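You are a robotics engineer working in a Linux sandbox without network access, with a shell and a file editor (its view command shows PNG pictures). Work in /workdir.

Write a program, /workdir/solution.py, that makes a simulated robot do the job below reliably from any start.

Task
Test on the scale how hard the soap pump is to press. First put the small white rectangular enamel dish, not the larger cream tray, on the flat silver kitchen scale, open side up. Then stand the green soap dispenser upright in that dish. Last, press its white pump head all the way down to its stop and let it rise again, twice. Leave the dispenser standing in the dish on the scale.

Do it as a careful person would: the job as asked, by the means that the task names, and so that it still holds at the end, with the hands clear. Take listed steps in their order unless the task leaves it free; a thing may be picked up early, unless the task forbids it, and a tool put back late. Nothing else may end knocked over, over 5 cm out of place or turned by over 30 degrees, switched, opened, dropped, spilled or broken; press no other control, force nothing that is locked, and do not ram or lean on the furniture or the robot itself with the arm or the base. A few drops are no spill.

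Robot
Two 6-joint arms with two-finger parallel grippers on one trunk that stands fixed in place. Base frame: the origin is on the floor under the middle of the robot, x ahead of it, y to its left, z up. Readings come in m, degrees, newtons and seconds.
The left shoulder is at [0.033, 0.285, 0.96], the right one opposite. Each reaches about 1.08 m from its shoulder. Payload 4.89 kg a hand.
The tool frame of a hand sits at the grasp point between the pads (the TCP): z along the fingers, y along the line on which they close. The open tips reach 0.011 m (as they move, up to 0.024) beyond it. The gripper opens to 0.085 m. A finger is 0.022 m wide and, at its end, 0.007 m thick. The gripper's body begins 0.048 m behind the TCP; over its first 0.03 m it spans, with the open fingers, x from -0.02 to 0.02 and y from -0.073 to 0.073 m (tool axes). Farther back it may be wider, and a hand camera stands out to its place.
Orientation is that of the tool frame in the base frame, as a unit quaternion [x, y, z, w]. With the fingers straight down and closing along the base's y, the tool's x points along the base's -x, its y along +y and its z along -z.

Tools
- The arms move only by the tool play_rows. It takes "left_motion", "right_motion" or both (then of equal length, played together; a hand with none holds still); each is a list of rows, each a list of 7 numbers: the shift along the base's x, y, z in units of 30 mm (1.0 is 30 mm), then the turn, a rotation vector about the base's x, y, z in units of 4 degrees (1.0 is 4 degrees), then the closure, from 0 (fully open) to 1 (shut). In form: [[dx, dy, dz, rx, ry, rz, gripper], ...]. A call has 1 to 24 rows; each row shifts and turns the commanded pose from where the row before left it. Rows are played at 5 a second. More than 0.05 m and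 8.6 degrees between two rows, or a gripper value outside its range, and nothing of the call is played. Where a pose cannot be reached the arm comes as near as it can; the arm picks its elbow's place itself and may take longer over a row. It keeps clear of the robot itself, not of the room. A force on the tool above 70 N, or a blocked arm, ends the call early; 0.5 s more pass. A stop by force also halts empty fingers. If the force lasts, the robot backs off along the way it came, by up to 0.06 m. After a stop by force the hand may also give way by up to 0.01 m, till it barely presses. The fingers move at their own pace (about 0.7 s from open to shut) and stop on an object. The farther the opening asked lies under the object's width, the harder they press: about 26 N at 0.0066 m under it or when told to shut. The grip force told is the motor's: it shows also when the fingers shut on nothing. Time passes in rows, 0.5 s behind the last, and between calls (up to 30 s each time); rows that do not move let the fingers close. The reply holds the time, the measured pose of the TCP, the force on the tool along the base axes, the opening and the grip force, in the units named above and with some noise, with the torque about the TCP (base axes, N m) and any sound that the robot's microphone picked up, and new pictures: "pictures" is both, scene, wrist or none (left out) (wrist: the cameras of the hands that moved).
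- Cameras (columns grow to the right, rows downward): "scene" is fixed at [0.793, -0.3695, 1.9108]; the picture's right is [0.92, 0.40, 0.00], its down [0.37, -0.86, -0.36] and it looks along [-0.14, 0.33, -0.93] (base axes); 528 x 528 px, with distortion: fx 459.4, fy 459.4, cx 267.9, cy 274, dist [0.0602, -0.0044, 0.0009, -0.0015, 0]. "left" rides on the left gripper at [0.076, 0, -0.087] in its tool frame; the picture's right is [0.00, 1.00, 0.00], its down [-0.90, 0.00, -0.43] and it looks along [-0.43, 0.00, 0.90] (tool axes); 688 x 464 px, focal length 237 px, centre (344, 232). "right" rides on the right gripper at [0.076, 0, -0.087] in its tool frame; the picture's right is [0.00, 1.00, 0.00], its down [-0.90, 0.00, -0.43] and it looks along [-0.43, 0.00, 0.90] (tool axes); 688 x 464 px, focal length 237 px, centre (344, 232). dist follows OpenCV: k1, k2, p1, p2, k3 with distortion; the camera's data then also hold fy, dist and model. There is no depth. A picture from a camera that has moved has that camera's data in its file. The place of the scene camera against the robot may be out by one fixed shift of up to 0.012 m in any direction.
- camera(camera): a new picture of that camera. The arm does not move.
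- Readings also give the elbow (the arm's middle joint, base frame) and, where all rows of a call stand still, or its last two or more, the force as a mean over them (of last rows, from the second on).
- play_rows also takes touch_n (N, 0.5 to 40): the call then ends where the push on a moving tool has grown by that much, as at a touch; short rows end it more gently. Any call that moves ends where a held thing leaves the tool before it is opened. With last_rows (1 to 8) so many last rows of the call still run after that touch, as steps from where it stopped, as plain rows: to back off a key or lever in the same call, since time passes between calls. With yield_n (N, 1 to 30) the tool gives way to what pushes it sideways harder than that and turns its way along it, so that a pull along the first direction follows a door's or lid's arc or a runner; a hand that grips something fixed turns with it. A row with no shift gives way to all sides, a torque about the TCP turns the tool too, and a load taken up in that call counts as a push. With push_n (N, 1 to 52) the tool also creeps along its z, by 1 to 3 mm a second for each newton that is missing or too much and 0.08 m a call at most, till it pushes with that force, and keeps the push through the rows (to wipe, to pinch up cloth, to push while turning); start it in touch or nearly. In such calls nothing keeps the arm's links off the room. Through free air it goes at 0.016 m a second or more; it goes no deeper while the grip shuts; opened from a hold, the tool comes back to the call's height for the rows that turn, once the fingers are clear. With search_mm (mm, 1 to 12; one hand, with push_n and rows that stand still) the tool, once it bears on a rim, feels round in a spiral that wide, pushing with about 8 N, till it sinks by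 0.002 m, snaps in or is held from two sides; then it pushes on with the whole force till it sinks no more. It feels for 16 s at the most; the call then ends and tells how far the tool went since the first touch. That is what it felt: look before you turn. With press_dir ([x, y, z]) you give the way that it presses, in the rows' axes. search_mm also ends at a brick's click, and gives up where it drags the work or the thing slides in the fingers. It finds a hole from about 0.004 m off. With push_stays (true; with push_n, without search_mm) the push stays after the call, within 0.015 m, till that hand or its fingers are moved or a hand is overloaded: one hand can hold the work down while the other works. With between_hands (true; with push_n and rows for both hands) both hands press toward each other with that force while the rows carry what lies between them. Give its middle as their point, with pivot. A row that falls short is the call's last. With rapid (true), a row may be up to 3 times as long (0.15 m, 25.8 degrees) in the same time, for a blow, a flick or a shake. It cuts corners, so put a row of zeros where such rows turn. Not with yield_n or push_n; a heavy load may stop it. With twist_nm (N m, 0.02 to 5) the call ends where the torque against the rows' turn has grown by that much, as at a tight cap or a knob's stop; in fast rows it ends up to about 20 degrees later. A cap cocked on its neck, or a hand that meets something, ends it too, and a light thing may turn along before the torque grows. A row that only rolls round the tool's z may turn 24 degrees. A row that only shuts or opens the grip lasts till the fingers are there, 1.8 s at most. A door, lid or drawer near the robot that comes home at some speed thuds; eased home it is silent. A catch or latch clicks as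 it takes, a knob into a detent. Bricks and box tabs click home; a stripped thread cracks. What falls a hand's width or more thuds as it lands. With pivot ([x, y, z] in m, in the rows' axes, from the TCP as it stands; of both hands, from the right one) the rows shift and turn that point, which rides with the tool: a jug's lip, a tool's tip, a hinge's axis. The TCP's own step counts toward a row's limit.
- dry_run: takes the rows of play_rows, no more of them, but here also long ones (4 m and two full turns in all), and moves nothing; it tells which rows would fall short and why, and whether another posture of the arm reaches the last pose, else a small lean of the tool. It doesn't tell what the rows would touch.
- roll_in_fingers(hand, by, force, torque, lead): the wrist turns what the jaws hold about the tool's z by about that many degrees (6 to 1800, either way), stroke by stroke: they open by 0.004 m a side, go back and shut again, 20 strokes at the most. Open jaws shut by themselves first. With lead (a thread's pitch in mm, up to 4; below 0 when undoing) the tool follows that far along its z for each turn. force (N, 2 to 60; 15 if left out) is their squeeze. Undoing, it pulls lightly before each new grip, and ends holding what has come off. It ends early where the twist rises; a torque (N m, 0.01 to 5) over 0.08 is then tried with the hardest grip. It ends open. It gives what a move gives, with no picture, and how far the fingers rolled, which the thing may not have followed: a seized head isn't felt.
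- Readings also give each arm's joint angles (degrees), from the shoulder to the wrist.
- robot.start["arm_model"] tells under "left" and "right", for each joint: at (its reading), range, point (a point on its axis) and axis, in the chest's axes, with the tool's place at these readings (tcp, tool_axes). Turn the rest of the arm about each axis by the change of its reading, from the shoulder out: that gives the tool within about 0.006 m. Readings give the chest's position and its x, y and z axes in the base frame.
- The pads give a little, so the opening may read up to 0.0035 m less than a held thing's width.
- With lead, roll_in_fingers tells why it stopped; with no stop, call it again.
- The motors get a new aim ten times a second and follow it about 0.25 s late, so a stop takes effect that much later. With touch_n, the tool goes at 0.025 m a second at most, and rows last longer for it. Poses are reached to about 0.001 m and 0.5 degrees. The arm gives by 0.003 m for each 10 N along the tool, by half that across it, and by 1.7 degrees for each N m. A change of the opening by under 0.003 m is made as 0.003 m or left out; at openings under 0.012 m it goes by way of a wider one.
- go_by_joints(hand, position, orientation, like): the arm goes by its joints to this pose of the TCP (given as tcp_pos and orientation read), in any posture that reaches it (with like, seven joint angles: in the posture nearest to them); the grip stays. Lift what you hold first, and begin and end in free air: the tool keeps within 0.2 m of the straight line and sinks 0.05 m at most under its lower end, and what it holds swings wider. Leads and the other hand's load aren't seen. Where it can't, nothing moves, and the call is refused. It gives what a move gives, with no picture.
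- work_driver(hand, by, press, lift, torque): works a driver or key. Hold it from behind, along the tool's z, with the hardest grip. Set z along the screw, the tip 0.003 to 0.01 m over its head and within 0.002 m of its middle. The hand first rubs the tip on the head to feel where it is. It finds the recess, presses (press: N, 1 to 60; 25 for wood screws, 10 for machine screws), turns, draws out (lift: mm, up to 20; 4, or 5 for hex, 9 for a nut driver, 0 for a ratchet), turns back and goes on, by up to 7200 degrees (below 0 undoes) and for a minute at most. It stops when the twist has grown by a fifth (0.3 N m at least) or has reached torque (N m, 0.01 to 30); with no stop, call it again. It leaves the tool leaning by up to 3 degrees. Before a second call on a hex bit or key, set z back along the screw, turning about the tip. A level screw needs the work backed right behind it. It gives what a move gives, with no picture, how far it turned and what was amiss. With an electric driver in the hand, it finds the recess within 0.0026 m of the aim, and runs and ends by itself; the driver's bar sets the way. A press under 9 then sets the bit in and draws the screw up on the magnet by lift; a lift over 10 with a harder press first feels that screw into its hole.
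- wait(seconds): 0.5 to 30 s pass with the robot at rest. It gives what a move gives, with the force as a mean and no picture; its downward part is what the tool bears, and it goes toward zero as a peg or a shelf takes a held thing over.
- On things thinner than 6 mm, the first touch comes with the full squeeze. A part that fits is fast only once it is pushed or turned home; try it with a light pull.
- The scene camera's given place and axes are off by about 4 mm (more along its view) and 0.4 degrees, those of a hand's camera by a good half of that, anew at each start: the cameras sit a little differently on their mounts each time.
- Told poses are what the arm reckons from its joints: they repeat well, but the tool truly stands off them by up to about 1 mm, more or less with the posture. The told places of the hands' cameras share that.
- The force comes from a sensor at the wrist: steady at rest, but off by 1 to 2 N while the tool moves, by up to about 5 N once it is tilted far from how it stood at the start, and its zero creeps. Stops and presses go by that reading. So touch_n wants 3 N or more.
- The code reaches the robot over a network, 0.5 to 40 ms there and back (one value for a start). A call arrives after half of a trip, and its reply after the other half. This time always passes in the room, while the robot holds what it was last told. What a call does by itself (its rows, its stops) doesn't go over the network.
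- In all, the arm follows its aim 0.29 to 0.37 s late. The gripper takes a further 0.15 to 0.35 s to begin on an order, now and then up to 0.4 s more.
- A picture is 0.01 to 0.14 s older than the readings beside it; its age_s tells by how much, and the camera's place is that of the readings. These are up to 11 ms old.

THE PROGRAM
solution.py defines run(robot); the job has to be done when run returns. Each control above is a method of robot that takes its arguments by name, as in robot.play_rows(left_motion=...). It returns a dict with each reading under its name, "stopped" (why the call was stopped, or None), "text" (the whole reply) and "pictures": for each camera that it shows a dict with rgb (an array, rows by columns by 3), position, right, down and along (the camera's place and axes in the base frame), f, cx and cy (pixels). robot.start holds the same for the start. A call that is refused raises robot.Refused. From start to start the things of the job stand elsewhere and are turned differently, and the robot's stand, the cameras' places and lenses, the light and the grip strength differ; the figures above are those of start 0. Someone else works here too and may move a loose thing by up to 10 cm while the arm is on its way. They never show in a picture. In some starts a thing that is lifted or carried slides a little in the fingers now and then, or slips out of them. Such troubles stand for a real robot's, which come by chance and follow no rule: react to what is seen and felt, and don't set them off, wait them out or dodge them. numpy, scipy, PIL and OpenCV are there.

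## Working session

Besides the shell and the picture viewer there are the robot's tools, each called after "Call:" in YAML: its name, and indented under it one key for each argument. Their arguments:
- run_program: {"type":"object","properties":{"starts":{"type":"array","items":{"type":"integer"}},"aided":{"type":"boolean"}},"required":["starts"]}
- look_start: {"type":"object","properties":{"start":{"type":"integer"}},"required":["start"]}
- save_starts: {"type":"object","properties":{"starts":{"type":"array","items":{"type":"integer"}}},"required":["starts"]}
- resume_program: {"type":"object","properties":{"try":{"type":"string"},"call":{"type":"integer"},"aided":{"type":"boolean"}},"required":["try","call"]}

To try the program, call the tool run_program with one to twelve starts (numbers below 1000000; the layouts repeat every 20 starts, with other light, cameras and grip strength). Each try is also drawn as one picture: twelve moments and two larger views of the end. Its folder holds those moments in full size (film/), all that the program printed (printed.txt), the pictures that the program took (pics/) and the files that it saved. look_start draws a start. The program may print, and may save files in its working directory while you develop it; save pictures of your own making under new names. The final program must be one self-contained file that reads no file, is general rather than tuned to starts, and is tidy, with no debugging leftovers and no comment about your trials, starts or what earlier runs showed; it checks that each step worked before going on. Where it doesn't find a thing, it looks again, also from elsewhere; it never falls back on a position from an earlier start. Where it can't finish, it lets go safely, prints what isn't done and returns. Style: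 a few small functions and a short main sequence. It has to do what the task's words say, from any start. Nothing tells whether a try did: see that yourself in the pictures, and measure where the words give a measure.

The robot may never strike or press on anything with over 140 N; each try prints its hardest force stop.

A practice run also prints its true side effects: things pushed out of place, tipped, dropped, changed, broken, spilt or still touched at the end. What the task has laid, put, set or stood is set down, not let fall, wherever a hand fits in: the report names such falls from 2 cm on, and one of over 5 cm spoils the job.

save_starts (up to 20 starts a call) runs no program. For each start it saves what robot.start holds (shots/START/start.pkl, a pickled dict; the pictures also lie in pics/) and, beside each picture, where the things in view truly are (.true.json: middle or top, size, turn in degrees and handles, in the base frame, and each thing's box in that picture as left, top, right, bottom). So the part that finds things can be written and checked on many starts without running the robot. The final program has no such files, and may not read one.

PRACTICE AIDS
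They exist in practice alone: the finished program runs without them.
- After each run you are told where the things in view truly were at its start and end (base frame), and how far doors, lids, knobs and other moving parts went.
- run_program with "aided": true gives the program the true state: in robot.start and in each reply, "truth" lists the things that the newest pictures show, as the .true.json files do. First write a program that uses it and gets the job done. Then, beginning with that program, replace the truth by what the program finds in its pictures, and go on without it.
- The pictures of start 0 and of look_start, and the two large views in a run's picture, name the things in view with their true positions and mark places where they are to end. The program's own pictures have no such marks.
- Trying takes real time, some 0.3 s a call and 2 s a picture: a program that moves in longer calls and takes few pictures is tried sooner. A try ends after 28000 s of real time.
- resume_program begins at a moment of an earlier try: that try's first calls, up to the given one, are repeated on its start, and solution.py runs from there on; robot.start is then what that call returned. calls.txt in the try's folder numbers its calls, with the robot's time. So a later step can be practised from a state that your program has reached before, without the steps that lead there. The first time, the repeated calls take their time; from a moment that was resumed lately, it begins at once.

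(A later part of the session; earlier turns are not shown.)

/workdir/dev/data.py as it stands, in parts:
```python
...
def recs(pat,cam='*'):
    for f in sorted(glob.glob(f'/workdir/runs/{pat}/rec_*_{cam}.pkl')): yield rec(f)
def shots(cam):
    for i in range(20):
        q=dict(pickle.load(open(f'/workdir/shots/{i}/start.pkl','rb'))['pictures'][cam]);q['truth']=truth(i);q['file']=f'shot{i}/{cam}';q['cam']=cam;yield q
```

View /workdir/dev/a.png

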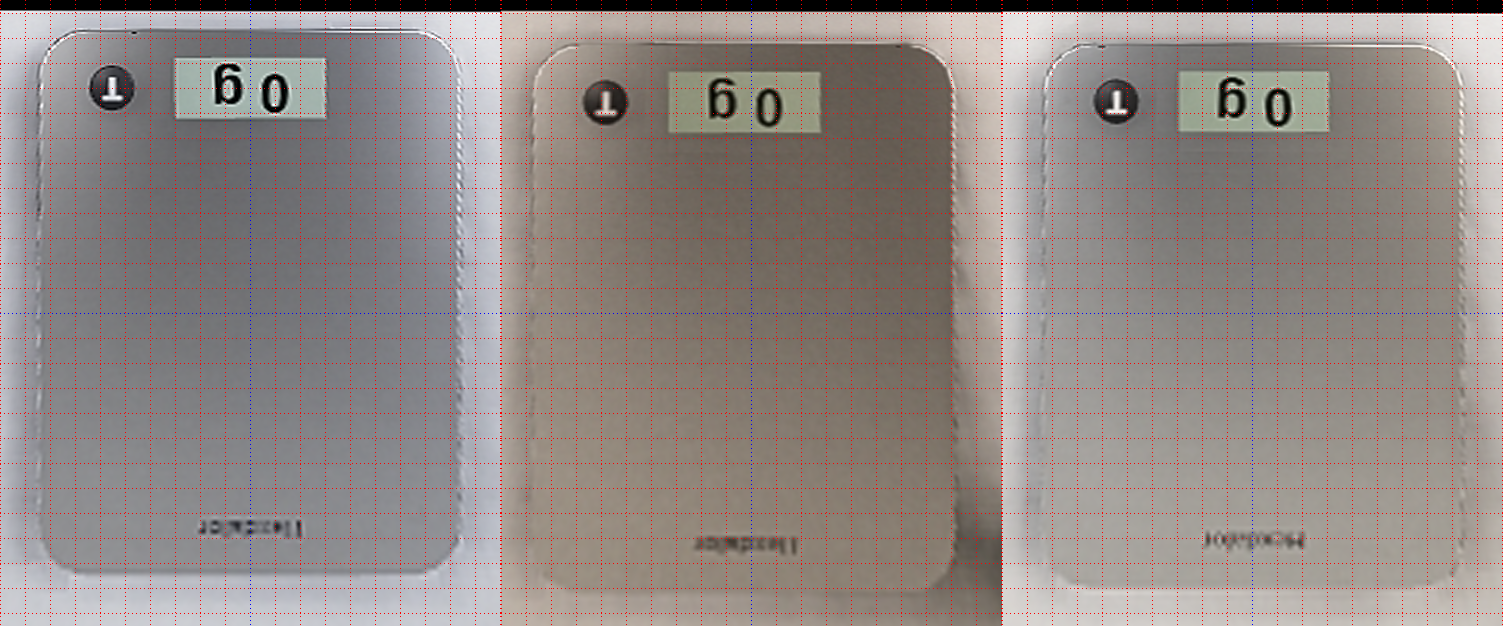

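```bash
cd /workdir/dev; cat > vis.py <<'E'
import cv2
import numpy as np
from scipy.ndimage import map_coordinates
from scipy.optimize import least_squares
from scipy.spatial.transform import Rotation as Rot

UP = np.array([0.0, 0.0, 1.0])
COUNTER = 0.85
SCALE_TOP = COUNTER + 0.018
DISH_HEIGHT = 0.046
WORK_AREA = ((0.35, 1.10), (-0.65, 0.65))


def turn(yaw):
    return Rot.from_euler("z", yaw, degrees=True)


def project(view, points):
    d = points - view["position"]
    depth = np.maximum(d @ view["along"], 1e-3)
    x, y = d @ view["right"] / depth, d @ view["down"] / depth
    k1, k2, p1, p2, k3 = view.get("dist", np.zeros(5))
    r2 = np.minimum(x * x + y * y, 2.0)
    gain = 1 + r2 * (k1 + r2 * (k2 + r2 * k3))
    u = x * gain + 2 * p1 * x * y + p2 * (r2 + 2 * x * x)
    v = y * gain + 2 * p2 * x * y + p1 * (r2 + 2 * y * y)
    return np.stack([view["cx"] + view["f"] * u, view["cy"] + view.get("fy", view["f"]) * v], -1)


def outline(length, width, radius, centre=(0, 0), step=0.003):
    a = np.radians(np.arange(0.5, 361))
    normal = np.c_[np.cos(a), np.sin(a)]
    ring = np.sign(normal) * [length / 2 - radius, width / 2 - radius] + radius * normal
    way = np.r_[0, np.cumsum(np.linalg.norm(np.diff(ring, axis=0), axis=1))]
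    at = np.arange(0, way[-1], step)
    x, y, nx, ny = (np.interp(at, way, c) for c in (*(ring + centre).T, *normal.T))
    return np.c_[x, y, 0 * x, nx, ny, 0 * x]


DISH_RIM = outline(0.182, 0.124, 0.025)
SCALE_FACE = np.vstack([outline(0.22, 0.17, 0.02, (-0.018, 0), 0.005),
                        outline(0.024, 0.06, 0.001, (-0.104, 0), 0.002),
                        outline(0.018, 0.018, 0.009, (-0.104, -0.055), 0.0015)])


def gradients(rgb, blur):
    soft = cv2.GaussianBlur(rgb.astype(np.float32), (0, 0), blur)
    return cv2.Sobel(soft, -1, 1, 0, scale=1 / 8), cv2.Sobel(soft, -1, 0, 1, scale=1 / 8)


def guesses(view, model, height, span, count=4, cell=0.0025):
    xs, ys = (np.arange(*side, cell) for side in WORK_AREA)
    grid = np.stack(np.broadcast_arrays(xs[:, None], ys[None], height), -1)
    plan = cv2.remap(view["rgb"], project(view, grid).astype(np.float32), None, cv2.INTER_LINEAR, borderValue=0)
    gy, gx = gradients(plan, 0.7)
    g = gx + 1j * gy
    field = (g * g).sum(2) / ((abs(g) ** 2).sum(2) + 3 * 3.0 ** 2)
    half = int(np.linalg.norm(model[:, :2], axis=1).max() / cell) + 1
    best, best_yaw = np.full(field.shape, -1.0), np.zeros(field.shape)
    for yaw in range(0, span, 3):
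        i, j, _ = np.round(turn(yaw).apply(model[:, :3]) / cell).astype(int).T + half
        nx, ny, _ = turn(yaw).apply(model[:, 3:]).T
        kernel = np.zeros((2 * half + 1, 2 * half + 1), np.complex64)
        np.add.at(kernel, (i, j), (nx + 1j * ny) ** 2 / len(model))
        score = cv2.filter2D(field.real, -1, kernel.real, borderType=0) + cv2.filter2D(field.imag, -1, kernel.imag, borderType=0)
        best_yaw[score > best] = yaw
        best = np.maximum(best, score)
    out = []
    for _ in range(count):
        i, j = np.unravel_index(best.argmax(), best.shape)
        out.append((grid[i, j], turn(best_yaw[i, j]), best[i, j]))
        best[max(i - 3, 0):i + 4, max(j - 3, 0):j + 4] = -1
    return out


def fit_outline(view, model, pos, rot, free):
    gx, gy = gradients(view["rgb"], 0.8)
    def moved(step):
        full = np.zeros(6)
        full[free] = step
        return pos + full[:3], Rot.from_rotvec(full[3:]) * rot
    for reach in (6, 4, 2.5, 2.5, 0):
        points = pos + rot.apply(model[:, :3])
        uv = project(view, points)
        along = project(view, points + 1e-4 * rot.apply(np.cross(UP, model[:, 3:]))) - uv
        normal = along[:, ::-1] * [1, -1] / np.linalg.norm(along, axis=1, keepdims=True)
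        offsets = np.arange(-(reach or 3), (reach or 3) + 0.1, 0.25)
        probe = (uv[:, None] + offsets[:, None] * normal[:, None]).astype(np.float32)
        sx, sy = (cv2.remap(g, probe, None, cv2.INTER_LINEAR) for g in (gx, gy))
        across = np.linalg.norm(sx * normal[:, :1, None] + sy * normal[:, 1:, None], axis=2)
        total = np.sqrt((sx ** 2 + sy ** 2).sum(2))
        edge = across * (across > 0.8 * total)
        pick = (edge * np.exp(-(offsets / (reach or 3)) ** 2)).argmax(1)
        strength = edge[np.arange(len(uv)), pick]
        weight = strength ** 2 / (strength ** 2 + 4.0 ** 2)
        if not reach:
            return pos, rot, float(np.mean(weight * np.exp(-(offsets[pick] / 1.2) ** 2)))
        target = uv + offsets[pick, None] * normal
        def misfit(step):
            p, r = moved(step)
            return np.r_[weight * ((project(view, p + r.apply(model[:, :3])) - target) * normal).sum(1), step*5]
        pos, rot = moved(least_squares(misfit, np.zeros(len(free)), loss="cauchy", f_scale=reach / 5, x_scale="jac", max_nfev=8).x)
E
cat > t3.py <<'E'
from vis import *;from data import *;import time,sys
np.set_printoptions(precision=1,suppress=True)
def desc(p,r,t): 
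    e=r.as_euler('ZYX',degrees=True);return f'{np.round((p-t)*1000).astype(int)} y{e[0]:.0f} t{np.degrees(np.arccos(r.apply(UP)[2])):.0f}'
def test(q,free):
    o=q['file'][-26:]
    for name,model,span in (('white enamel dish',DISH_RIM,180),('kitchen scale pan',SCALE_FACE,360)):
        if name not in q['truth']: o+=' | -';continue
        T=q['truth'][name];t=np.array(T['top']) if 'top' in T else np.array(T['centre'])+[0,0,0.023]
        G=guesses(q,model,0.908 if span==180 else SCALE_TOP,span)
        F=[fit_outline(q,model,p,r,free) for p,r,_ in G];b=max(F,key=lambda f:f[2])
        other=max([f[2] for f in F if np.linalg.norm(f[0]-b[0])>0.02],default=0)
        o+=f' | g{G[0][2]:.2f} {desc(b[0],b[1],t)} s{b[2]:.2f} o{other:.2f}'
    print(o,flush=True)
if __name__=='__main__':
    t0=time.time()
    for q in shots('scene'): test(q,[0,1,5])
    print(time.time()-t0)
    for k in ('003','004','014'):
        for f in sorted(glob.glob(f'/workdir/runs/006*/rec_{k}_right.pkl')): test(rec(f),[0,1,2,3,4,5])
E
python3 t3.py
```

```text
shot0/scene | g0.98 [  6 -11   2] y-1 tnan s0.77 o0.00 | g0.76 [ 11 -19   0] y-2 t0 s0.69 o0.58
shot1/scene | g0.97 [-13  -3   2] y-1 t0 s0.78 o0.00 | g0.78 [-11 -12   0] y-2 tnan s0.68 o0.47
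shot2/scene | g0.97 [-16   3   2] y-1 t0 s0.73 o0.71 | g0.76 [-16  -7   0] y-2 tnan s0.62 o0.44
shot3/scene | g0.96 [19  6  2] y-1 tnan s0.75 o0.00 | g0.74 [8 2 0] y-1 t0 s0.75 o0.51
shot4/scene | g0.96 [-169   40    2] y90 t0 s0.77 o0.77 | g0.68 [8 3 0] y1 t0 s0.70 o0.59
shot5/scene | g0.97 [-9  9  2] y179 t0 s0.74 o0.72 | g0.73 [-6  4  0] y-1 t0 s0.74 o0.55
shot6/scene | g0.95 [-180   30    2] y92 tnan s0.76 o0.65 | g0.73 [-2  2  0] y-1 tnan s0.80 o0.62
shot7/scene | g0.97 [-10   3   2] y-1 t0 s0.75 o0.00 | g0.77 [-6  1  0] y-0 tnan s0.81 o0.55
shot8/scene | g0.97 [-180   17    2] y91 t0 s0.87 o0.68 | g0.65 [-5 -7  0] y-0 t0 s0.71 o0.60
shot9/scene | g0.97 [24 12  2] y-0 t0 s0.72 o0.00 | g0.70 [ 9 12  0] y-0 t0 s0.72 o0.51
shot10/scene | g0.98 [  2 -30   2] y1 t0 s0.68 o0.00 | g0.71 [  0 -23   0] y0 tnan s0.72 o0.61
shot11/scene | g0.96 [-3 -7  2] y179 tnan s0.68 o0.00 | g0.76 [ -3 -10   0] y-0 t0 s0.70 o0.56
shot12/scene | g0.97 [-26   4   2] y0 t0 s0.65 o0.62 | g0.74 [-6  0  0] y-1 t0 s0.78 o0.57
shot13/scene | g0.98 [3 5 2] y-1 tnan s0.80 o0.00 | g0.78 [ 3 -5  0] y-2 t0 s0.73 o0.52
shot14/scene | g0.97 [ 2 -7  2] y-1 tnan s0.87 o0.82 | g0.73 [  5 -14   0] y-0 t0 s0.65 o0.60
shot15/scene | g0.96 [-21   5   2] y-1 t0 s0.63 o0.61 | g0.76 [3 5 0] y-1 tnan s0.76 o0.56
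shot16/scene | g0.98 [-2 -2  2] y-1 t0 s0.81 o0.00 | g0.62 [  53 -406    0] y180 tnan s0.59 o0.49
shot17/scene | g0.98 [-6  6  2] y-1 t0 s0.79 o0.00 | g0.62 [  79 -397    0] y-2 t0 s0.53 o0.51
shot18/scene | g0.93 [-5  1  2] y178 tnan s0.70 o0.00 | g0.61 [ 1 -1  0] y-1 tnan s0.65 o0.57
shot19/scene | g0.98 [ 4 -4  2] y178 tnan s0.93 o0.00 | g0.77 [ 11 -19   0] y-3 tnan s0.65 o0.51
45.34381175041199
6_start2/rec_003_right.pkl | g0.72 [-9 10  6] y178 t2 s0.76 o0.50 | g0.81 [-4  0 -3] y0 t1 s0.84 o0.49
6_start4/rec_003_right.pkl | g0.69 [-4 11 12] y-2 t1 s0.70 o0.44 | g0.70 [ 2 -4 -1] y-0 t1 s0.76 o0.38
6_start5/rec_003_right.pkl | g0.76 [-6 12  7] y-2 t1 s0.77 o0.66 | g0.70 [ 2  0 -2] y-0 t1 s0.76 o0.00
6_start6/rec_003_right.pkl | g0.64 [-5 12  8] y-1 t2 s0.70 o0.50 | g0.76 [ 0 -2 -5] y0 t1 s0.86 o0.42
6_start7/rec_003_right.pkl | g0.78 [-5 14  8] y178 t1 s0.79 o0.52 | g0.75 [ 2 -1 -3] y-0 t2 s0.81 o0.52
6_start8/rec_003_right.pkl | g0.72 [-6 14  8] y178 t2 s0.76 o0.47 | g0.74 [ 1  1 -2] y0 t1 s0.78 o0.37
6_start2/rec_004_right.pkl | g0.96 [-6  1  6] y-1 t1 s0.94 o0.61 | g0.56 [  66 -396   -1] y179 t3 s0.46 o0.42
6_start4/rec_004_right.pkl | g0.92 [0 0 7] y-1 t1 s0.94 o0.00 | g0.57 [  72 -437   -1] y179 t6 s0.48 o0.48
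6_start5/rec_004_right.pkl | g0.95 [-2  2  4] y179 t1 s0.94 o0.65 | g0.54 [ 103 -407    2] y-1 t1 s0.49 o0.45
6_start6/rec_004_right.pkl | g0.98 [-2  1  5] y-1 t1 s0.95 o0.53 | g0.55 [  85 -392   -4] y2 t7 s0.51 o0.43
6_start7/rec_004_right.pkl | g0.97 [-1  1  5] y-1 t1 s0.94 o0.64 | g0.55 [  72 -397   -3] y179 t1 s0.52 o0.44
6_start8/rec_004_right.pkl | g0.96 [-2  3  6] y-1 t1 s0.93 o0.00 | g0.56 [  71 -395   -3] y179 t2 s0.49 o0.47
6_start2/rec_014_right.pkl | g0.84 [-6 -2 -2] y-1 t4 s0.77 o0.61 | g0.62 [-3 -3  4] y-1 t3 s0.60 o0.00
6_start4/rec_014_right.pkl | g0.85 [-3 -3  3] y1 t5 s0.73 o0.60 | g0.65 [ 2 -3  3] y-0 t3 s0.60 o0.50
6_start5/rec_014_right.pkl | g0.86 [-1 -3 -5] y-1 t2 s0.81 o0.64 | g0.65 [ 2 -2  2] y-1 t2 s0.52 o0.48
6_start6/rec_014_right.pkl | g0.85 [-3 -2 -2] y-0 t4 s0.81 o0.67 | g0.65 [ 0 -1 -4] y0 t2 s0.74 o0.54
6_start7/rec_014_right.pkl | g0.92 [-1 -1 -1] y-1 t4 s0.84 o0.62 | g0.68 [ 3 -3  6] y-2 t8 s0.63 o0.48
6_start8/rec_014_right.pkl | g0.89 [-2  0 -1] y-1 t3 s0.83 o0.60 | g0.66 [ 2 -1  4] y-1 t3 s0.56 o0.55/workdir/dev/t3.py:4: RuntimeWarning: invalid value encountered in arccos
  e=r.as_euler('ZYX',degrees=True);return f'{np.round((p-t)*1000).astype(int)} y{e[0]:.0f} t{np.degrees(np.arccos(r.apply(UP)[2])):.0f}'
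```

```bash
cd /workdir/dev; cat > t4.py <<'E'
from vis import *;from data import *
def overlay(q,model,p,r,size=480,pad=25):
    uv=project(q,p+r.apply(model[:,:3]));c=(uv.min(0)+uv.max(0))/2;h=(uv.max(0)-uv.min(0)).max()/2+pad;s=size/2/h
    M=np.array([[s,0,size/2-s*c[0]],[0,s,size/2-s*c[1]]])
    im=cv2.warpAffine(q['rgb'][:,:,::-1].copy(),M,(size,size),flags=cv2.INTER_CUBIC)
    for u in uv[::2]*s+M[:,2]: cv2.circle(im,tuple(int(x) for x in u),1,(0,0,255),-1)
    return im
if __name__=='__main__':
    ims=[]
    for s,k in ((4,14),(7,14),(2,14),(4,4),(7,5),(8,3)):
        q=rec(f'/workdir/runs/006_start{s}/rec_{k:03d}_right.pkl');t=np.array(q['truth']['white enamel dish']['centre'])+[0,0,0.023]
        p,r,_=fit_outline(q,DISH_RIM,t,turn(-1),[0,1,2,3,4,5]);ims.append(overlay(q,DISH_RIM,p,r))
    cv2.imwrite('a.png',np.vstack([np.hstack(ims[:3]),np.hstack(ims[3:])]))
E
python3 t4.py
```

```text
(no output)
```

View /workdir/dev/a.png

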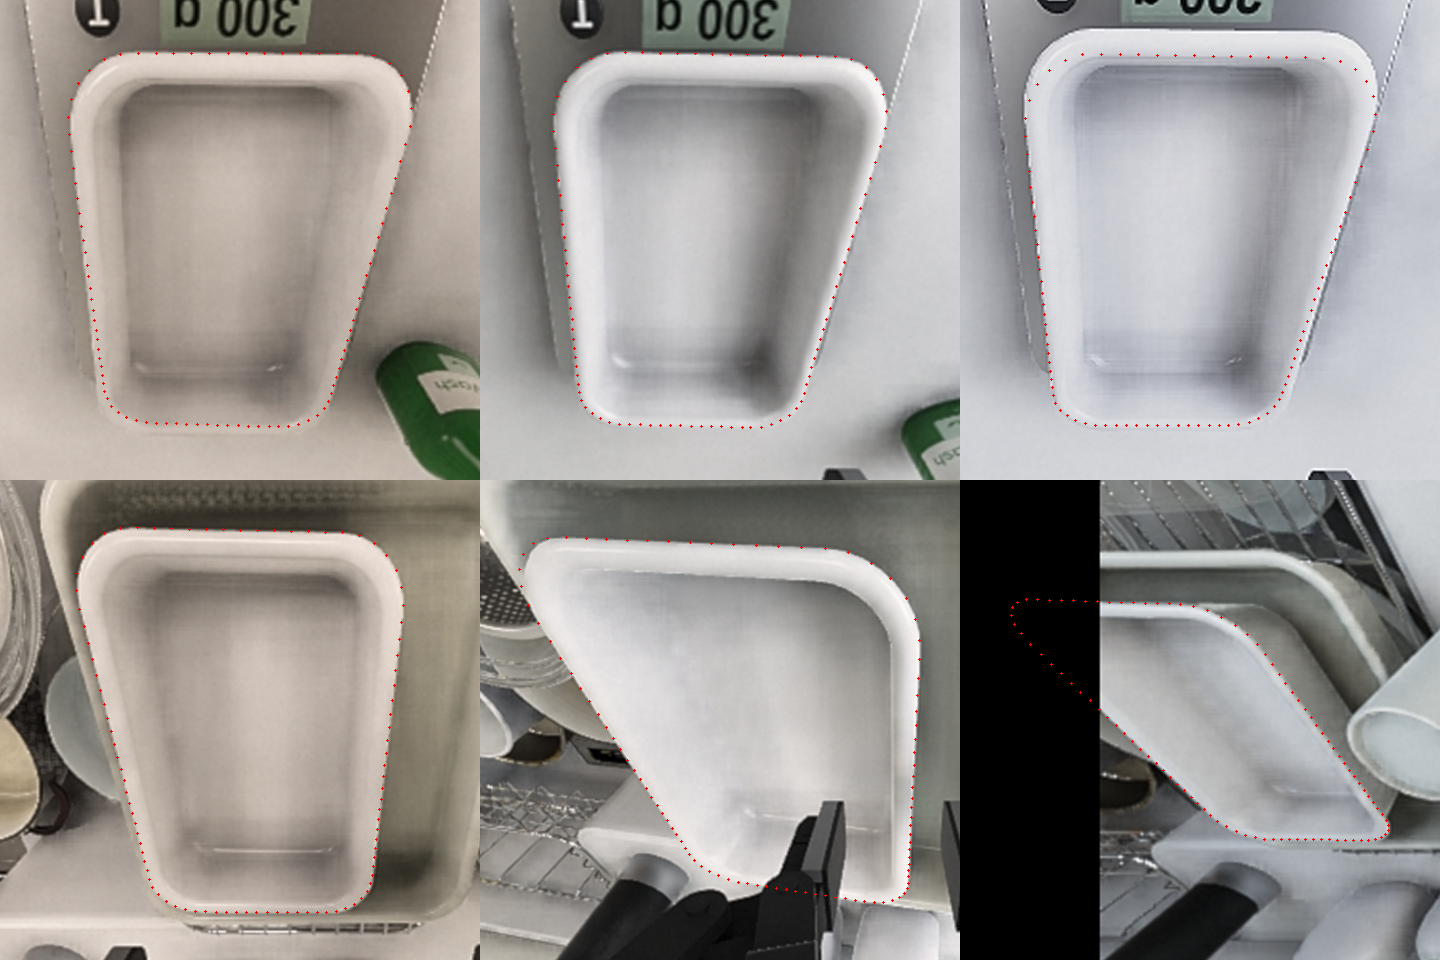

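```bash
cd /workdir/dev; python3 - <<'E'
s=open('vis.py').read()
s=s[:s.index('def outline(')]
s+='''def rays(view, uv):
    camera = np.array([[view["f"], 0, view["cx"]], [0, view.get("fy", view["f"]), view["cy"]], [0, 0, 1]])
    flat = cv2.undistortPoints(np.float64(uv).reshape(-1, 1, 2), camera, np.float64(view.get("dist", np.zeros(5))))[:, 0]
    return flat[:, :1] * view["right"] + flat[:, 1:] * view["down"] + view["along"]


def sample(view, image, points):
    return cv2.remap(image, project(view, points).astype(np.float32), None, cv2.INTER_LINEAR, borderMode=cv2.BORDER_REPLICATE)


def outline(length, width, radius, centre=(0, 0), step=0.003, shade=0):
    a = np.radians(np.arange(0.5, 361))
    normal = np.c_[np.cos(a), np.sin(a)]
    ring = np.sign(normal) * [length / 2 - radius, width / 2 - radius] + radius * normal
    way = np.r_[0, np.cumsum(np.linalg.norm(np.diff(ring, axis=0), axis=1))]
    at = np.arange(0, way[-1], step)
    x, y, nx, ny = (np.interp(at, way, c) for c in (*(ring + centre).T, *normal.T))
    return np.c_[x, y, 0 * x, nx, ny, 0 * x, np.full_like(x, shade)]


DISH_RIM = [outline(0.185, 0.127, 0.026, shade=1)]
SCALE_FACE = [outline(0.22, 0.17, 0.02, (-0.018, 0), 0.005),
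              outline(0.024, 0.06, 0.001, (-0.104, 0), 0.002),
              outline(0.018, 0.018, 0.009, (-0.104, -0.055), 0.001, shade=-1)]


def guesses(view, parts, height, span, count=6, cell=0.003):
    model = np.vstack(parts)
    xs, ys = (np.arange(*side, cell) for side in WORK_AREA)
    grid = np.stack(np.broadcast_arrays(xs[:, None], ys[None], height), -1)
    pixel = project(view, grid)
    inside = ((pixel > 0) & (pixel < view["rgb"].shape[1::-1])).all(2)
    plan = cv2.GaussianBlur(sample(view, cv2.GaussianBlur(np.float32(view["rgb"]), (0, 0), 0.6), grid), (0, 0), 0.6)
    g = (cv2.Sobel(plan, -1, 0, 1) + 1j * cv2.Sobel(plan, -1, 1, 0)) / 8
    field = inside * (g * g).sum(2) / ((abs(g) ** 2).sum(2) + 27)
    half = int(np.linalg.norm(model[:, :2], axis=1).max() / cell) + 1
    best, best_yaw = np.full(field.shape, -1.0), np.zeros(field.shape)
    for yaw in range(0, span, 3):
        i, j, _ = np.round(turn(yaw).apply(model[:, :3]) / cell).astype(int).T + half
        nx, ny, _ = turn(yaw).apply(model[:, 3:6]).T
        kernel = np.zeros((2 * half + 1, 2 * half + 1), np.complex64)
        np.add.at(kernel, (i, j), (nx + 1j * ny) ** 2 / len(model))
        score = sum(cv2.filter2D(part(field), -1, part(kernel), borderType=0) for part in (np.real, np.imag))
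        best_yaw[score > best] = yaw
        best = np.maximum(best, score)
    best -= 0.5 * cv2.GaussianBlur(abs(field), (0, 0), 0.015 / cell)
    out = []
    for _ in range(count):
        i, j = np.unravel_index(best.argmax(), best.shape)
        out.append((grid[i, j], turn(best_yaw[i, j]), best[i, j]))
        best[max(i - 3, 0):i + 4, max(j - 3, 0):j + 4] = -1
    return out


def edge_offsets(view, soft, model, pos, rot, reach):
    offsets = np.linspace(-reach - 0.001, reach + 0.001, int(reach / 0.000125) + 9)
    probes = pos + (model[:, None, :3] + offsets[:, None] * model[:, None, 3:6]) @ rot.as_matrix().T
    profile = sample(view, soft, probes)
    step = profile[:, :-8] - profile[:, 8:]
    shade = model[:, 6:]
    contrast = np.where(shade == 0, np.linalg.norm(step, axis=2) / 3 ** 0.5, np.maximum(shade * step.mean(2), 0))
    pick = (contrast * np.exp(-(offsets[4:-4] / reach) ** 2 / 2)).argmax(1)
    rows = np.arange(len(model))
    strength = contrast[rows, pick]
    pixel = project(view, probes[:, len(offsets) // 2])
    inside = ((pixel > 2) & (pixel < np.subtract(soft.shape[1::-1], 3))).all(1)
    return probes[rows, pick + 4], offsets[pick + 4], inside * strength ** 2 / (strength ** 2 + 3.0 ** 2)


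def fit_outline(view, parts, pos, rot, free):
    model = np.vstack(parts)
    soft = cv2.GaussianBlur(np.float32(view["rgb"]), (0, 0), 0.8)

    def moved(step):
        full = np.zeros(6)
        full[free] = step
        return pos + full[:3], Rot.from_rotvec(full[3:]) * rot

    def misfit(step):
        p, r = moved(step)
        eye, sight = r.inv().apply(view["position"] - p), r.inv().apply(edges - view["position"])
        hit = eye - sight * eye[2] / sight[:, 2:]
        return np.r_[weight * ((hit - model[:, :3]) * model[:, 3:6]).sum(1), 0.003 * step]

    for reach in (0.008, 0.005, 0.003, 0.003):
        edges, _, weight = edge_offsets(view, soft, model, pos, rot, reach)
        pos, rot = moved(least_squares(misfit, np.zeros(len(free)), loss="cauchy", f_scale=reach / 5, x_scale="jac", max_nfev=10).x)
    support = []
    for part in parts:
        _, offset, weight = edge_offsets(view, soft, part, pos, rot, 0.004)
        support.append(np.mean(weight * np.exp(-(offset / 0.002) ** 2)))
    return pos, rot, float(np.prod(support) ** (1 / len(parts)))
'''
open('vis.py','w').write(s)
E
sed -i 's/np.arccos(r.apply(UP)\[2\])/np.arccos(min(1,r.apply(UP)[2]))/' t3.py
cat > t5.py <<'E'
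from vis import *;from data import *
Q=[]
for k in (4,5,14):
  for f in sorted(glob.glob(f'/workdir/runs/006*/rec_{k:03d}_right.pkl')): Q.append((k,rec(f)))
for L,W,r in [(0.183,0.125,0.026),(0.185,0.127,0.026),(0.187,0.127,0.026),(0.187,0.129,0.026),(0.185,0.125,0.026),(0.185,0.127,0.023),(0.185,0.127,0.029)]:
    o=f'{L} {W} {r}'
    for kk in (4,5,14):
        E=[]
        for k,q in Q:
            if k!=kk:continue
            t=np.array(q['truth']['white enamel dish']['centre'])+[0,0,0.023]
            p,R,s=fit_outline(q,[outline(L,W,r,shade=1)],t,turn(-1),[0,1,2,3,4,5]);E.append([*(p-t)*1000,*R.as_rotvec(degrees=True)[:2],s*100])
        o+=f' | {np.round(np.mean(E,0),1)}'
    print(o)
E
python3 t5.py
```

```text
0.183 0.125 0.026 | [-1.7  1.1  4.3 -0.2  0.7 97.4] | [-2.5  2.9  2.4 -0.6  0.1 86.1] | [-2.5 -1.   3.2  0.8  1.3 87.7]
0.185 0.127 0.026 | [-0.7  0.7  1.2 -0.1  0.2 97.9] | [-1.1  1.8  1.1 -0.4  0.1 86.1] | [-1.  -0.6  0.1  0.8  0.9 87.9]
0.187 0.127 0.026 | [ 0.3  0.7  0.6 -0.3  1.1 96.3] | [-0.1  1.7  0.6 -0.7  0.3 85.5] | [-0.1 -0.6 -0.5  1.   1.6 86.3]
0.187 0.129 0.026 | [ 0.3  0.2 -1.8  0.  -0.2 97.8] | [ 0.3  0.6 -0.4 -0.3 -0.1 85.6] | [ 0.4 -0.2 -3.2  0.8  0.5 88.2]
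0.185 0.125 0.026 | [-0.7  1.2  3.7 -0.4  1.6 95.3] | [-1.5  2.8  2.  -0.8  0.4 85.4] | [-1.6 -1.   2.7  1.   2.  85.9]
0.185 0.127 0.023 | [-0.5  0.7  0.8 -0.3  0.2 94.5] | [-1.1  1.7  1.1 -0.3  0.2 83.7] | [-0.8 -0.7 -0.5  1.4  0.8 85.4]
0.185 0.127 0.029 | [-0.9  0.7  1.7  0.1  0.2 95.1] | [-1.3  1.9  1.3 -0.4 -0.  84.7] | [-1.4 -0.6  0.8  0.2  1.1 86.6]
```

```bash
cd /workdir/dev; sed -i 's/outline(0.185, 0.127, 0.026, shade=1)/outline(0.186, 0.128, 0.026, shade=1)/' vis.py; python3 t3.py
```

```text
shot0/scene | g0.80 [  5 -10   2] y-1 t0 s0.92 o0.03 | g0.69 [ 10 -19   0] y-2 t0 s0.60 o0.45
shot1/scene | g0.81 [-14  -3   2] y-1 t0 s0.93 o0.49 | g0.75 [-11 -11   0] y-2 t0 s0.71 o0.27
shot2/scene | g0.84 [-17   2   2] y-1 t0 s0.83 o0.51 | g0.74 [-16   0   0] y1 t0 s0.68 o0.25
shot3/scene | g0.82 [6 6 2] y-1 t0 s0.95 o0.67 | g0.69 [8 2 0] y-1 t0 s0.71 o0.37
shot4/scene | g0.82 [7 5 2] y-1 t0 s0.82 o0.55 | g0.67 [7 3 0] y1 t0 s0.73 o0.33
shot5/scene | g0.82 [-10   9   2] y-1 t0 s0.90 o0.26 | g0.79 [-6  3  0] y-1 t0 s0.74 o0.35
shot6/scene | g0.83 [-6  4  2] y-2 t0 s0.97 o0.47 | g0.68 [-3  2  0] y-1 t0 s0.76 o0.39
shot7/scene | g0.79 [-9  4  2] y179 t0 s0.95 o0.59 | g0.68 [-6  1  0] y-1 t0 s0.78 o0.41
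shot8/scene | g0.80 [-3 -4  2] y-1 t0 s0.96 o0.68 | g0.49 [-4 -7  0] y-0 t0 s0.72 o0.57
shot9/scene | g0.81 [12 14  2] y-1 t0 s0.97 o0.23 | g0.68 [10 12  0] y-0 t0 s0.77 o0.17
shot10/scene | g0.86 [  1 -19   2] y-1 t0 s0.96 o0.66 | g0.43 [  0 -23   0] y-0 t0 s0.70 o0.57
shot11/scene | g0.81 [-4 -8  2] y-1 t0 s0.94 o0.08 | g0.77 [ -2 -10   0] y-1 t0 s0.73 o0.25
shot12/scene | g0.90 [-7  3  2] y-1 t0 s0.96 o0.62 | g0.67 [-6  1  0] y-0 t0 s0.75 o0.28
shot13/scene | g0.84 [2 5 2] y-1 t0 s0.95 o0.10 | g0.78 [3 1 0] y1 t0 s0.69 o0.22
shot14/scene | g0.79 [ 2 -7  2] y-1 t0 s0.85 o0.58 | g0.72 [  4 -11   0] y1 t0 s0.70 o0.56
shot15/scene | g0.84 [-1  6  2] y179 t0 s0.97 o0.59 | g0.75 [3 5 0] y-1 t0 s0.79 o0.51
shot16/scene | g0.83 [-2 -2  2] y-1 t0 s0.93 o0.00 | g0.54 [ 1 -6  0] y-1 t0 s0.62 o0.50
shot17/scene | g0.80 [-6  7  2] y-1 t0 s0.88 o0.43 | g0.56 [2 3 0] y-2 t0 s0.59 o0.45
shot18/scene | g0.84 [-4  2  2] y178 t0 s0.93 o0.00 | g0.62 [0 1 0] y-0 t0 s0.65 o0.58
shot19/scene | g0.79 [ 4 -4  2] y178 t0 s0.74 o0.63 | g0.74 [ 11 -16   0] y-3 t0 s0.65 o0.30
25.48849630355835
6_start2/rec_003_right.pkl | g0.61 [-5  1 -1] y-1 t1 s0.73 o0.22 | g0.76 [-4  0 -4] y0 t1 s0.90 o0.25
6_start4/rec_003_right.pkl | g0.52 [ 1 -2  3] y-1 t1 s0.69 o0.26 | g0.62 [ 2 -4 -1] y-0 t1 s0.84 o0.20
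6_start5/rec_003_right.pkl | g0.55 [-2  3  0] y-2 t1 s0.73 o0.40 | g0.63 [ 2  0 -2] y-0 t0 s0.85 o0.38
6_start6/rec_003_right.pkl | g0.54 [-2  4  2] y179 t1 s0.69 o0.40 | g0.75 [ 0 -2 -5] y0 t1 s0.91 o0.42
6_start7/rec_003_right.pkl | g0.63 [0 4 1] y178 t1 s0.77 o0.32 | g0.70 [ 3 -1 -4] y-0 t1 s0.88 o0.41
6_start8/rec_003_right.pkl | g0.54 [-2  6  3] y-2 t1 s0.72 o0.23 | g0.70 [ 1  1 -3] y-0 t1 s0.86 o0.36
6_start2/rec_004_right.pkl | g0.72 [-4  0  0] y179 t0 s0.98 o0.64 | g0.28 [  98 -438    7] y-1 t3 s0.48 o0.45
6_start4/rec_004_right.pkl | g0.74 [ 2 -1  1] y179 t1 s0.98 o0.71 | g0.31 [ 104 -401    8] y3 t3 s0.57 o0.45
6_start5/rec_004_right.pkl | g0.66 [ 0  1 -2] y-1 t0 s0.97 o0.67 | g0.28 [  71 -435   -1] y179 t4 s0.41 o0.38
6_start6/rec_004_right.pkl | g0.68 [ 0  0 -1] y-1 t1 s0.98 o0.69 | g0.27 [  70 -437    8] y180 t6 s0.43 o0.36
6_start7/rec_004_right.pkl | g0.68 [ 1  0 -1] y179 t0 s0.98 o0.68 | g0.28 [  71 -435   -4] y179 t6 s0.47 o0.44
6_start8/rec_004_right.pkl | g0.72 [0 2 1] y-1 t0 s0.98 o0.59 | g0.30 [  79 -435    9] y-1 t5 s0.50 o0.45
6_start2/rec_014_right.pkl | g0.64 [-4  0 -1] y-0 t1 s0.88 o0.50 | g0.52 [-2 -3  5] y-2 t3 s0.76 o0.46
6_start4/rec_014_right.pkl | g0.64 [ 0 -3  0] y179 t1 s0.87 o0.49 | g0.52 [ 3 -6  5] y-2 t2 s0.74 o0.42
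6_start5/rec_014_right.pkl | g0.58 [ 1  0 -3] y-1 t1 s0.86 o0.56 | g0.52 [ 2 -3  4] y-2 t2 s0.69 o0.52
6_start6/rec_014_right.pkl | g0.60 [ 0 -1 -2] y-0 t1 s0.87 o0.55 | g0.51 [ 0 -2 -4] y-0 t1 s0.73 o0.55
6_start7/rec_014_right.pkl | g0.64 [ 2  0 -2] y-1 t1 s0.92 o0.57 | g0.49 [ 3  0 -3] y-0 t1 s0.78 o0.47
6_start8/rec_014_right.pkl | g0.63 [ 0  2 -1] y-0 t1 s0.90 o0.57 | g0.49 [ 2 -1  4] y-2 t2 s0.73 o0.46
```

```bash
cd /workdir/dev; cat > vis2.py <<'E'
from vis import *

def bottle_points(power=2.5,wide=0.0395,thick=0.025):
    a = np.radians(np.arange(0, 360, 10))
    oval = np.c_[np.cos(a), np.sin(a)]
    oval = np.sign(oval) * abs(oval) ** (2 / power) * [wide, thick]
    neck = 0.0125 * np.c_[np.cos(a), np.sin(a)]
    rings = [(0.001, 0.85 * oval), (0.008, oval), (0.074, oval), (0.084, 0.88 * oval), (0.118, neck)]
    return np.vstack([np.c_[ring, np.full(len(ring), z)] for z, ring in rings])

BOTTLE = bottle_points()
COMPASS = np.array([[np.cos(a), np.sin(a)] for a in np.radians(np.arange(0, 360, 7.5))]).T

def green_mask(view):
    rgb = cv2.GaussianBlur(np.float32(view["rgb"]), (0, 0), 0.7)
    rest = np.maximum(rgb[..., 0], rgb[..., 2])
    return np.uint8(rgb[..., 1] > 1.2 * rest + 6)

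def green_patches(view):
    mask = green_mask(view)
    mask = cv2.morphologyEx(mask, cv2.MORPH_OPEN, np.ones((2, 2), np.uint8), anchor=(0,0)) if 0 else mask
    count, labels, stats, _ = cv2.connectedComponentsWithStats(mask)
    return [np.argwhere(labels == k)[:, ::-1] for k in range(1, count) if stats[k, cv2.CC_STAT_AREA] >= 12]

def fit_bottle(sights, pos, rot, free, model=None):
    model=BOTTLE if model is None else model
    def moved(step):
        full = np.zeros(6)
        full[free] = step
        return pos + full[:3], Rot.from_rotvec(full[3:]) * rot
    def misfit(step):
        p, r = moved(step)
        points = p + r.apply(model)
        return np.concatenate([((project(view, points) @ COMPASS).max(0) - extent) * ((p + r.apply(0.06 * UP) - view["position"]) @ view["along"]) / view["f"] for view, extent in sights])
    fit = least_squares(misfit, np.zeros(len(free)), loss="cauchy", f_scale=0.0015, x_scale="jac", max_nfev=25)
    return *moved(fit.x), fit.fun
E
cat > t6.py <<'E'
from vis2 import *;from data import *
ims=[]
Q=list(shots('scene'))[:20:2]+[q for q in recs('006_start[4678]','left') if q['file'][-12:-9] in('016','017','020','024','022')][:14]
for q in Q:
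    t=q['truth'].get('soap dispenser')
    if not t: continue
    p=np.array(t['centre'])-[0,0,0.0685];P=p+turn(t['yaw']).apply(BOTTLE)
    uv=project(q,P);c=(uv.min(0)+uv.max(0))/2;h=(uv.max(0)-uv.min(0)).max()/2+15;size=250;s=size/2/h
    M=np.array([[s,0,size/2-s*c[0]],[0,s,size/2-s*c[1]]])
    im=cv2.warpAffine(q['rgb'][:,:,::-1].copy(),M,(size,size),flags=cv2.INTER_CUBIC)
    m=cv2.warpAffine(green_mask(q)*255,M,(size,size))>127
    cv2.drawContours(im,cv2.findContours(np.uint8(m),cv2.RETR_LIST,cv2.CHAIN_APPROX_NONE)[0],-1,(255,0,255),1)
    cv2.polylines(im,[cv2.convexHull(np.int32(uv*s+M[:,2]))],True,(0,0,255),1)
    ims.append(im)
while len(ims)%6: ims.append(0*ims[0])
cv2.imwrite('a.png',np.vstack([np.hstack(ims[i:i+6]) for i in range(0,len(ims),6)]))
E
python3 t6.py
```

```text
(no output)
```

View /workdir/dev/a.png

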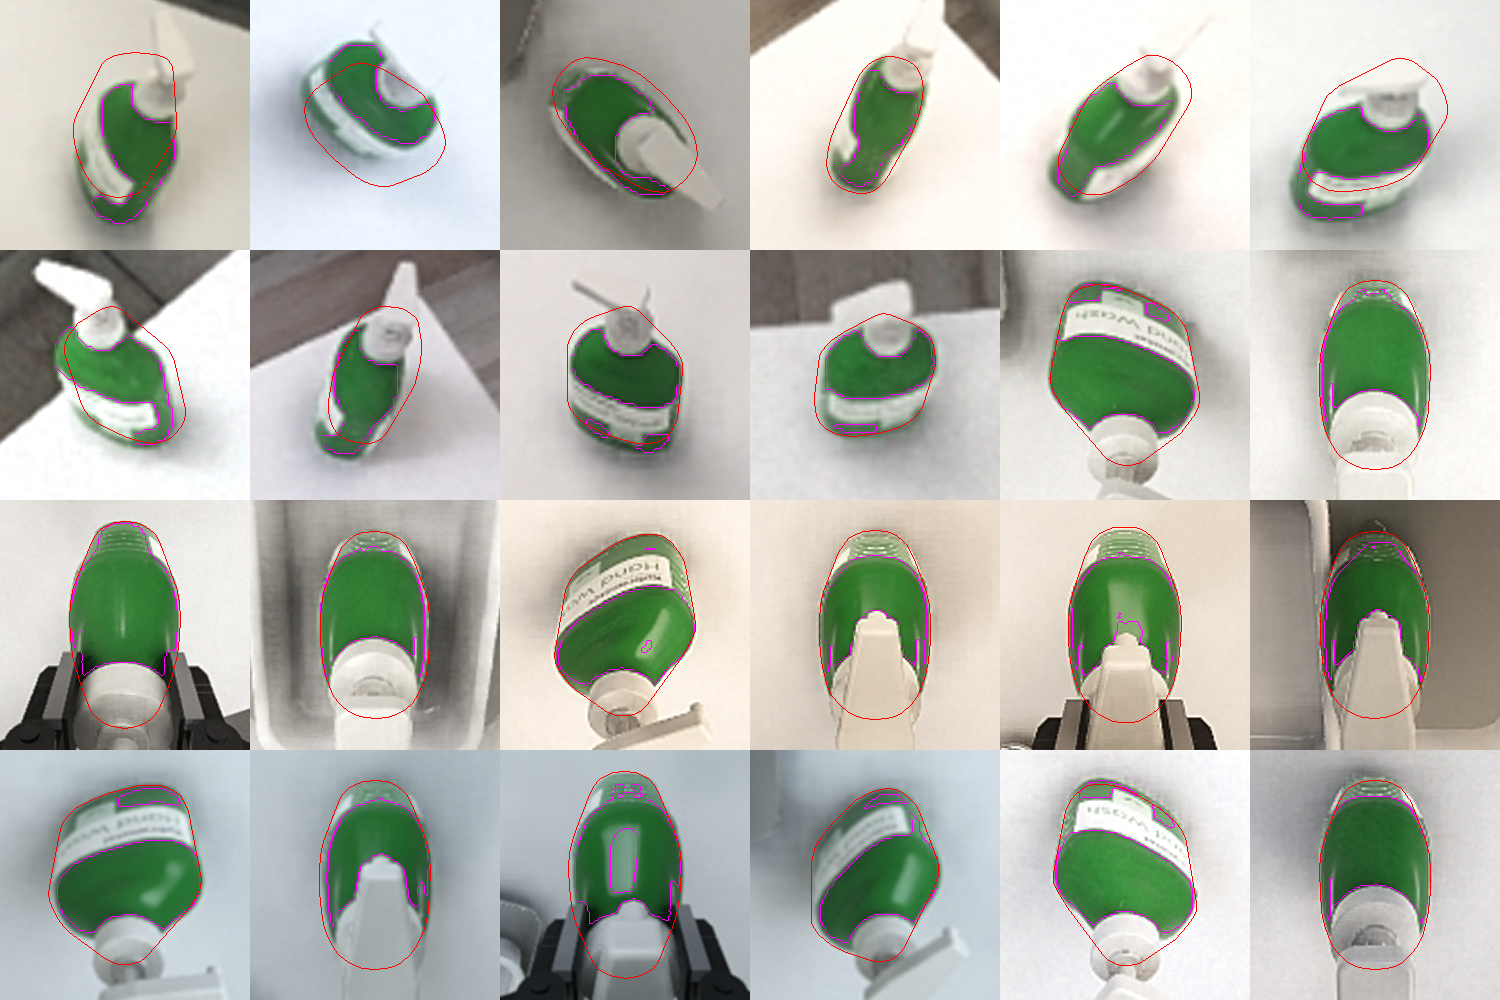

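```bash
cd /workdir/dev; cat > vis2.py <<'E'
from vis import *
from scipy.optimize import minimize

def slab(low, high):
    """Points of a solid between two oval sections, each (z, half length, half width, x shift)."""
    a = np.radians(np.arange(0, 360, 15))
    points = []
    for z, wide, thick, shift in (low, high):
        power = 0.8 if wide != thick else 1
        x, y = (np.sign(c) * abs(c) ** power for c in (np.cos(a), np.sin(a)))
        points.append(np.c_[shift + wide * x, thick * y, np.full(len(a), z)])
    return np.vstack(points)

GREEN, LABEL, WHITE = 2, 1, 0
BODY = (0.0395, 0.025, 0)
BOTTLE = [(GREEN, slab((0.004, 0.038, 0.024, 0), (0.030, *BODY))),
          (LABEL, slab((0.030, *BODY), (0.067, *BODY))),
          (GREEN, slab((0.067, *BODY), (0.078, *BODY))),
          (GREEN, slab((0.078, *BODY), (0.110, 0.0125, 0.0125, 0))),
          (GREEN, slab((0.110, 0.0125, 0.0125, 0), (0.120, 0.0125, 0.0125, 0))),
          (WHITE, slab((0.120, 0.0155, 0.0155, 0), (0.135, 0.0155, 0.0155, 0))),
          (WHITE, np.array([[x, s * y, z] for x, y in ((0.011, 0.0105), (-0.012, 0.0105), (-0.04, 0.005))
                            for s in (-1, 1) for z in (0.155, 0.166)]))]
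BOTTLE_POINTS = np.stack([np.resize(p, (48, 3)) for _, p in BOTTLE])

def greenness(view):
    rgb = cv2.GaussianBlur(np.float32(view["rgb"]), (0, 0), 0.7)
    level = rgb.max(2)
    grey = rgb[(level > 70) & (level < 245)]
    rgb = rgb / np.median(grey / grey.mean(1, keepdims=True), axis=0)
    return (rgb[..., 1] - np.maximum(rgb[..., 0], rgb[..., 2])) / (rgb[..., 1] + 25), level

def green_patches(view):
    green, level = greenness(view)
    count, labels, stats, centres = cv2.connectedComponentsWithStats(np.uint8(green > 0.22))
    out = []
    for k in range(1, count):
        ray = rays(view, centres[k])[0]
        depth = (COUNTER + 0.07 - view["position"][2]) / ray[2]
        spot = view["position"] + depth * ray
        area = stats[k, cv2.CC_STAT_AREA] * (depth / view["f"]) ** 2
        if depth > 0 and area > 0.0005 and all(lo < c < hi for c, (lo, hi) in zip(spot, WORK_AREA)):
            out.append((spot, area))
    return out

def bottle_misfit(view, spot):
    green, level = greenness(view)
    per_metre = view["f"] / ((spot - view["position"]) @ view["along"])
    zoom = min(2.0, 800 / per_metre)
    side = int(0.26 * per_metre * zoom)
    corner = project(view, spot) * zoom - side / 2
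    warp = np.c_[zoom * np.eye(2), -corner]
    green, level = (cv2.warpAffine(np.float32(i), warp, (side, side)) for i in (green, level))
    seen = np.clip((green - 0.04) / 0.08, 0, 1)
    blank = (1 - seen) * (level > 45)
    total = np.float32(green > 0.22).sum()
    table = np.stack([seen * np.clip(green/0.22, 0, 1), 0.1 * blank, blank])
    gains = (table[1] - table[0], table[2] - table[0])
    base = table[0].sum()
    def misfit(pos, rot):
        corners = np.int32((project(view, pos + BOTTLE_POINTS @ rot.as_matrix().T) * zoom - corner).clip(-999, 999) * 16)
        canvas = np.zeros((side, side), np.uint8)
        for (paint, _), part in zip(BOTTLE, corners):
            cv2.fillConvexPoly(canvas, cv2.convexHull(part), paint, shift=4)
        return (base + gains[0][canvas == LABEL].sum() + gains[1][canvas == GREEN].sum()) / max(total, 1)
    return misfit

def settle(misfits, pos, rot, free, size, rounds):
    unit = np.array([0.005, 0.005, 0.005, 0.1, 0.1, 0.15])
    def moved(step):
        full = np.zeros(6)
        full[free] = step * unit[free]
        r = Rot.from_rotvec(full[3:]) * rot
        return pos + full[:3] + (rot.apply(UP) - r.apply(UP)) * 0.07, r
    simplex = size * np.vstack([np.zeros(len(free)), np.eye(len(free))])
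    fit = minimize(lambda s: np.mean([m(*moved(s)) for m in misfits]), simplex[0], method="Nelder-Mead",
                   options={"initial_simplex": simplex, "maxfev": rounds, "xatol": 0.04, "fatol": 0.002})
    return *moved(fit.x), fit.fun

def fit_standing(view, spot, floor):
    misfits = [bottle_misfit(view, spot)]
    foot = np.r_[spot[:2], floor]
    tries = [settle(misfits, foot, turn(yaw), [0, 1, 5], 2, 50) for yaw in range(0, 360, 60)]
    pos, rot, _ = min(tries, key=lambda t: t[2])
    return min((settle(misfits, pos, r, [0, 1, 5], 0.7, 100) for r in (rot, turn(180) * rot)), key=lambda t: t[2])
E
cat > t7.py <<'E'
from vis2 import *;from data import *;import time
def test(q):
    t=q['truth'].get('soap dispenser')
    o=q['file'][-22:]
    for spot,area in green_patches(q):
        fl=t['foot_top_z'][0] if t else 0.85
        p,r,m=fit_standing(q,spot,fl)
        e=np.round((p[:2]-t['centre'][:2])*1000).astype(int) if t else p[:2].round(2)
        dy=(r.as_euler('ZYX',degrees=True)[0]-(t['yaw'] if t else 0)+180)%360-180
        o+=f' | a{area*1e4:.0f} {e} y{dy:.0f} m{m:.2f}'
    print(o,flush=True)
if __name__=='__main__':
    t0=time.time()
    for q in shots('scene'):test(q)
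    print(time.time()-t0)
    for k in (16,17,24):
        for f in sorted(glob.glob(f'/workdir/runs/006*/rec_{k:03d}_left.pkl')): test(rec(f))
E
python3 t7.py
```

```text
shot0/scene | a28 [  8 -20] y173 m0.14 | a29 [ 171 -574] y-107 m0.56
shot1/scene | a16 [-9 -9] y6 m0.23 | a37 [ 257 -555] y-146 m0.28
shot2/scene | a20 [-17  -4] y2 m0.35 | a38 [ 393 -636] y-70 m0.33
shot3/scene | a28 [7 4] y177 m0.12 | a31 [ 309 -624] y-111 m0.67
shot4/scene | a17 [6 0] y2 m0.15 | a37 [ 245 -544] y108 m0.28
shot5/scene | a19 [-7  4] y1 m0.18 | a37 [ 313 -652] y-75 m0.31
shot6/scene | a25 [0 5] y-3 m0.14 | a22 [ 438 -628] y-148 m0.34
shot7/scene | a23 [-6  3] y173 m0.18 | a30 [ 218 -578] y-109 m0.49
shot8/scene | a25 [-6 -6] y6 m0.16 | a28 [ 140 -545] y-42 m0.68
shot9/scene | a23 [ 9 16] y7 m0.25 | a30 [ 282 -580] y157 m0.26
shot10/scene | a23 [ -2 -21] y7 m0.15 | a29 [ 177 -493] y161 m0.63
shot11/scene | a18 [-3 -9] y4 m0.21 | a41 [ 366 -725] y-66 m0.29
shot12/scene | a27 [-7  3] y178 m0.16 | a32 [ 290 -703] y-118 m0.41
shot13/scene | a20 [ 2 -1] y-2 m0.22 | a13 [ 489 -665] y12 m0.05
shot14/scene | a25 [  5 -16] y-5 m0.14 | a5 [ 478 -661] y-166 m0.17
shot15/scene | a30 [3 8] y4 m0.08
shot16/scene | a24 [ 1 -6] y-4 m0.18 | a31 [ 358 -604] y-161 m0.63
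shot17/scene | a21 [1 4] y7 m0.18 | a18 [ 343 -540] y156 m0.11
shot18/scene | a23 [2 0] y4 m0.20 | a32 [ 206 -700] y-9 m0.27
shot19/scene | a24 [ 12 -16] y9 m0.32 | a7 [ 407 -631] y164 m0.13
3.508518695831299
tart2/rec_016_left.pkl | a28 [-1  1] y173 m0.19
tart4/rec_016_left.pkl | a26 [-1 -2] y176 m0.14
tart5/rec_016_left.pkl | a28 [-5 -1] y-10 m0.23
tart6/rec_016_left.pkl | a26 [1 0] y2 m0.14
tart7/rec_016_left.pkl | a26 [1 1] y-177 m0.19
tart8/rec_016_left.pkl | a26 [-3  0] y176 m0.14
tart2/rec_017_left.pkl | a13 [0 1] y0 m0.16
tart4/rec_017_left.pkl | a18 [ 0 -1] y1 m0.08
tart5/rec_017_left.pkl | a13 [ 1 -1] y-0 m0.18
tart6/rec_017_left.pkl | a15 [ 2 -2] y0 m0.15
tart7/rec_017_left.pkl | a13 [ 2 -1] y1 m0.17
tart8/rec_017_left.pkl | a18 [-1 -3] y-0 m0.08
tart2/rec_024_left.pkl | a18 [1 1] y-1 m0.14
tart4/rec_024_left.pkl | a22 [-1 -1] y0 m0.10
tart5/rec_024_left.pkl | a17 [0 0] y0 m0.22
tart6/rec_024_left.pkl | a19 [2 0] y0 m0.18 | a6 [ 415 -480] y-100 m0.14
tart8/rec_024_left.pkl | a22 [-2  0] y1 m0.12
```

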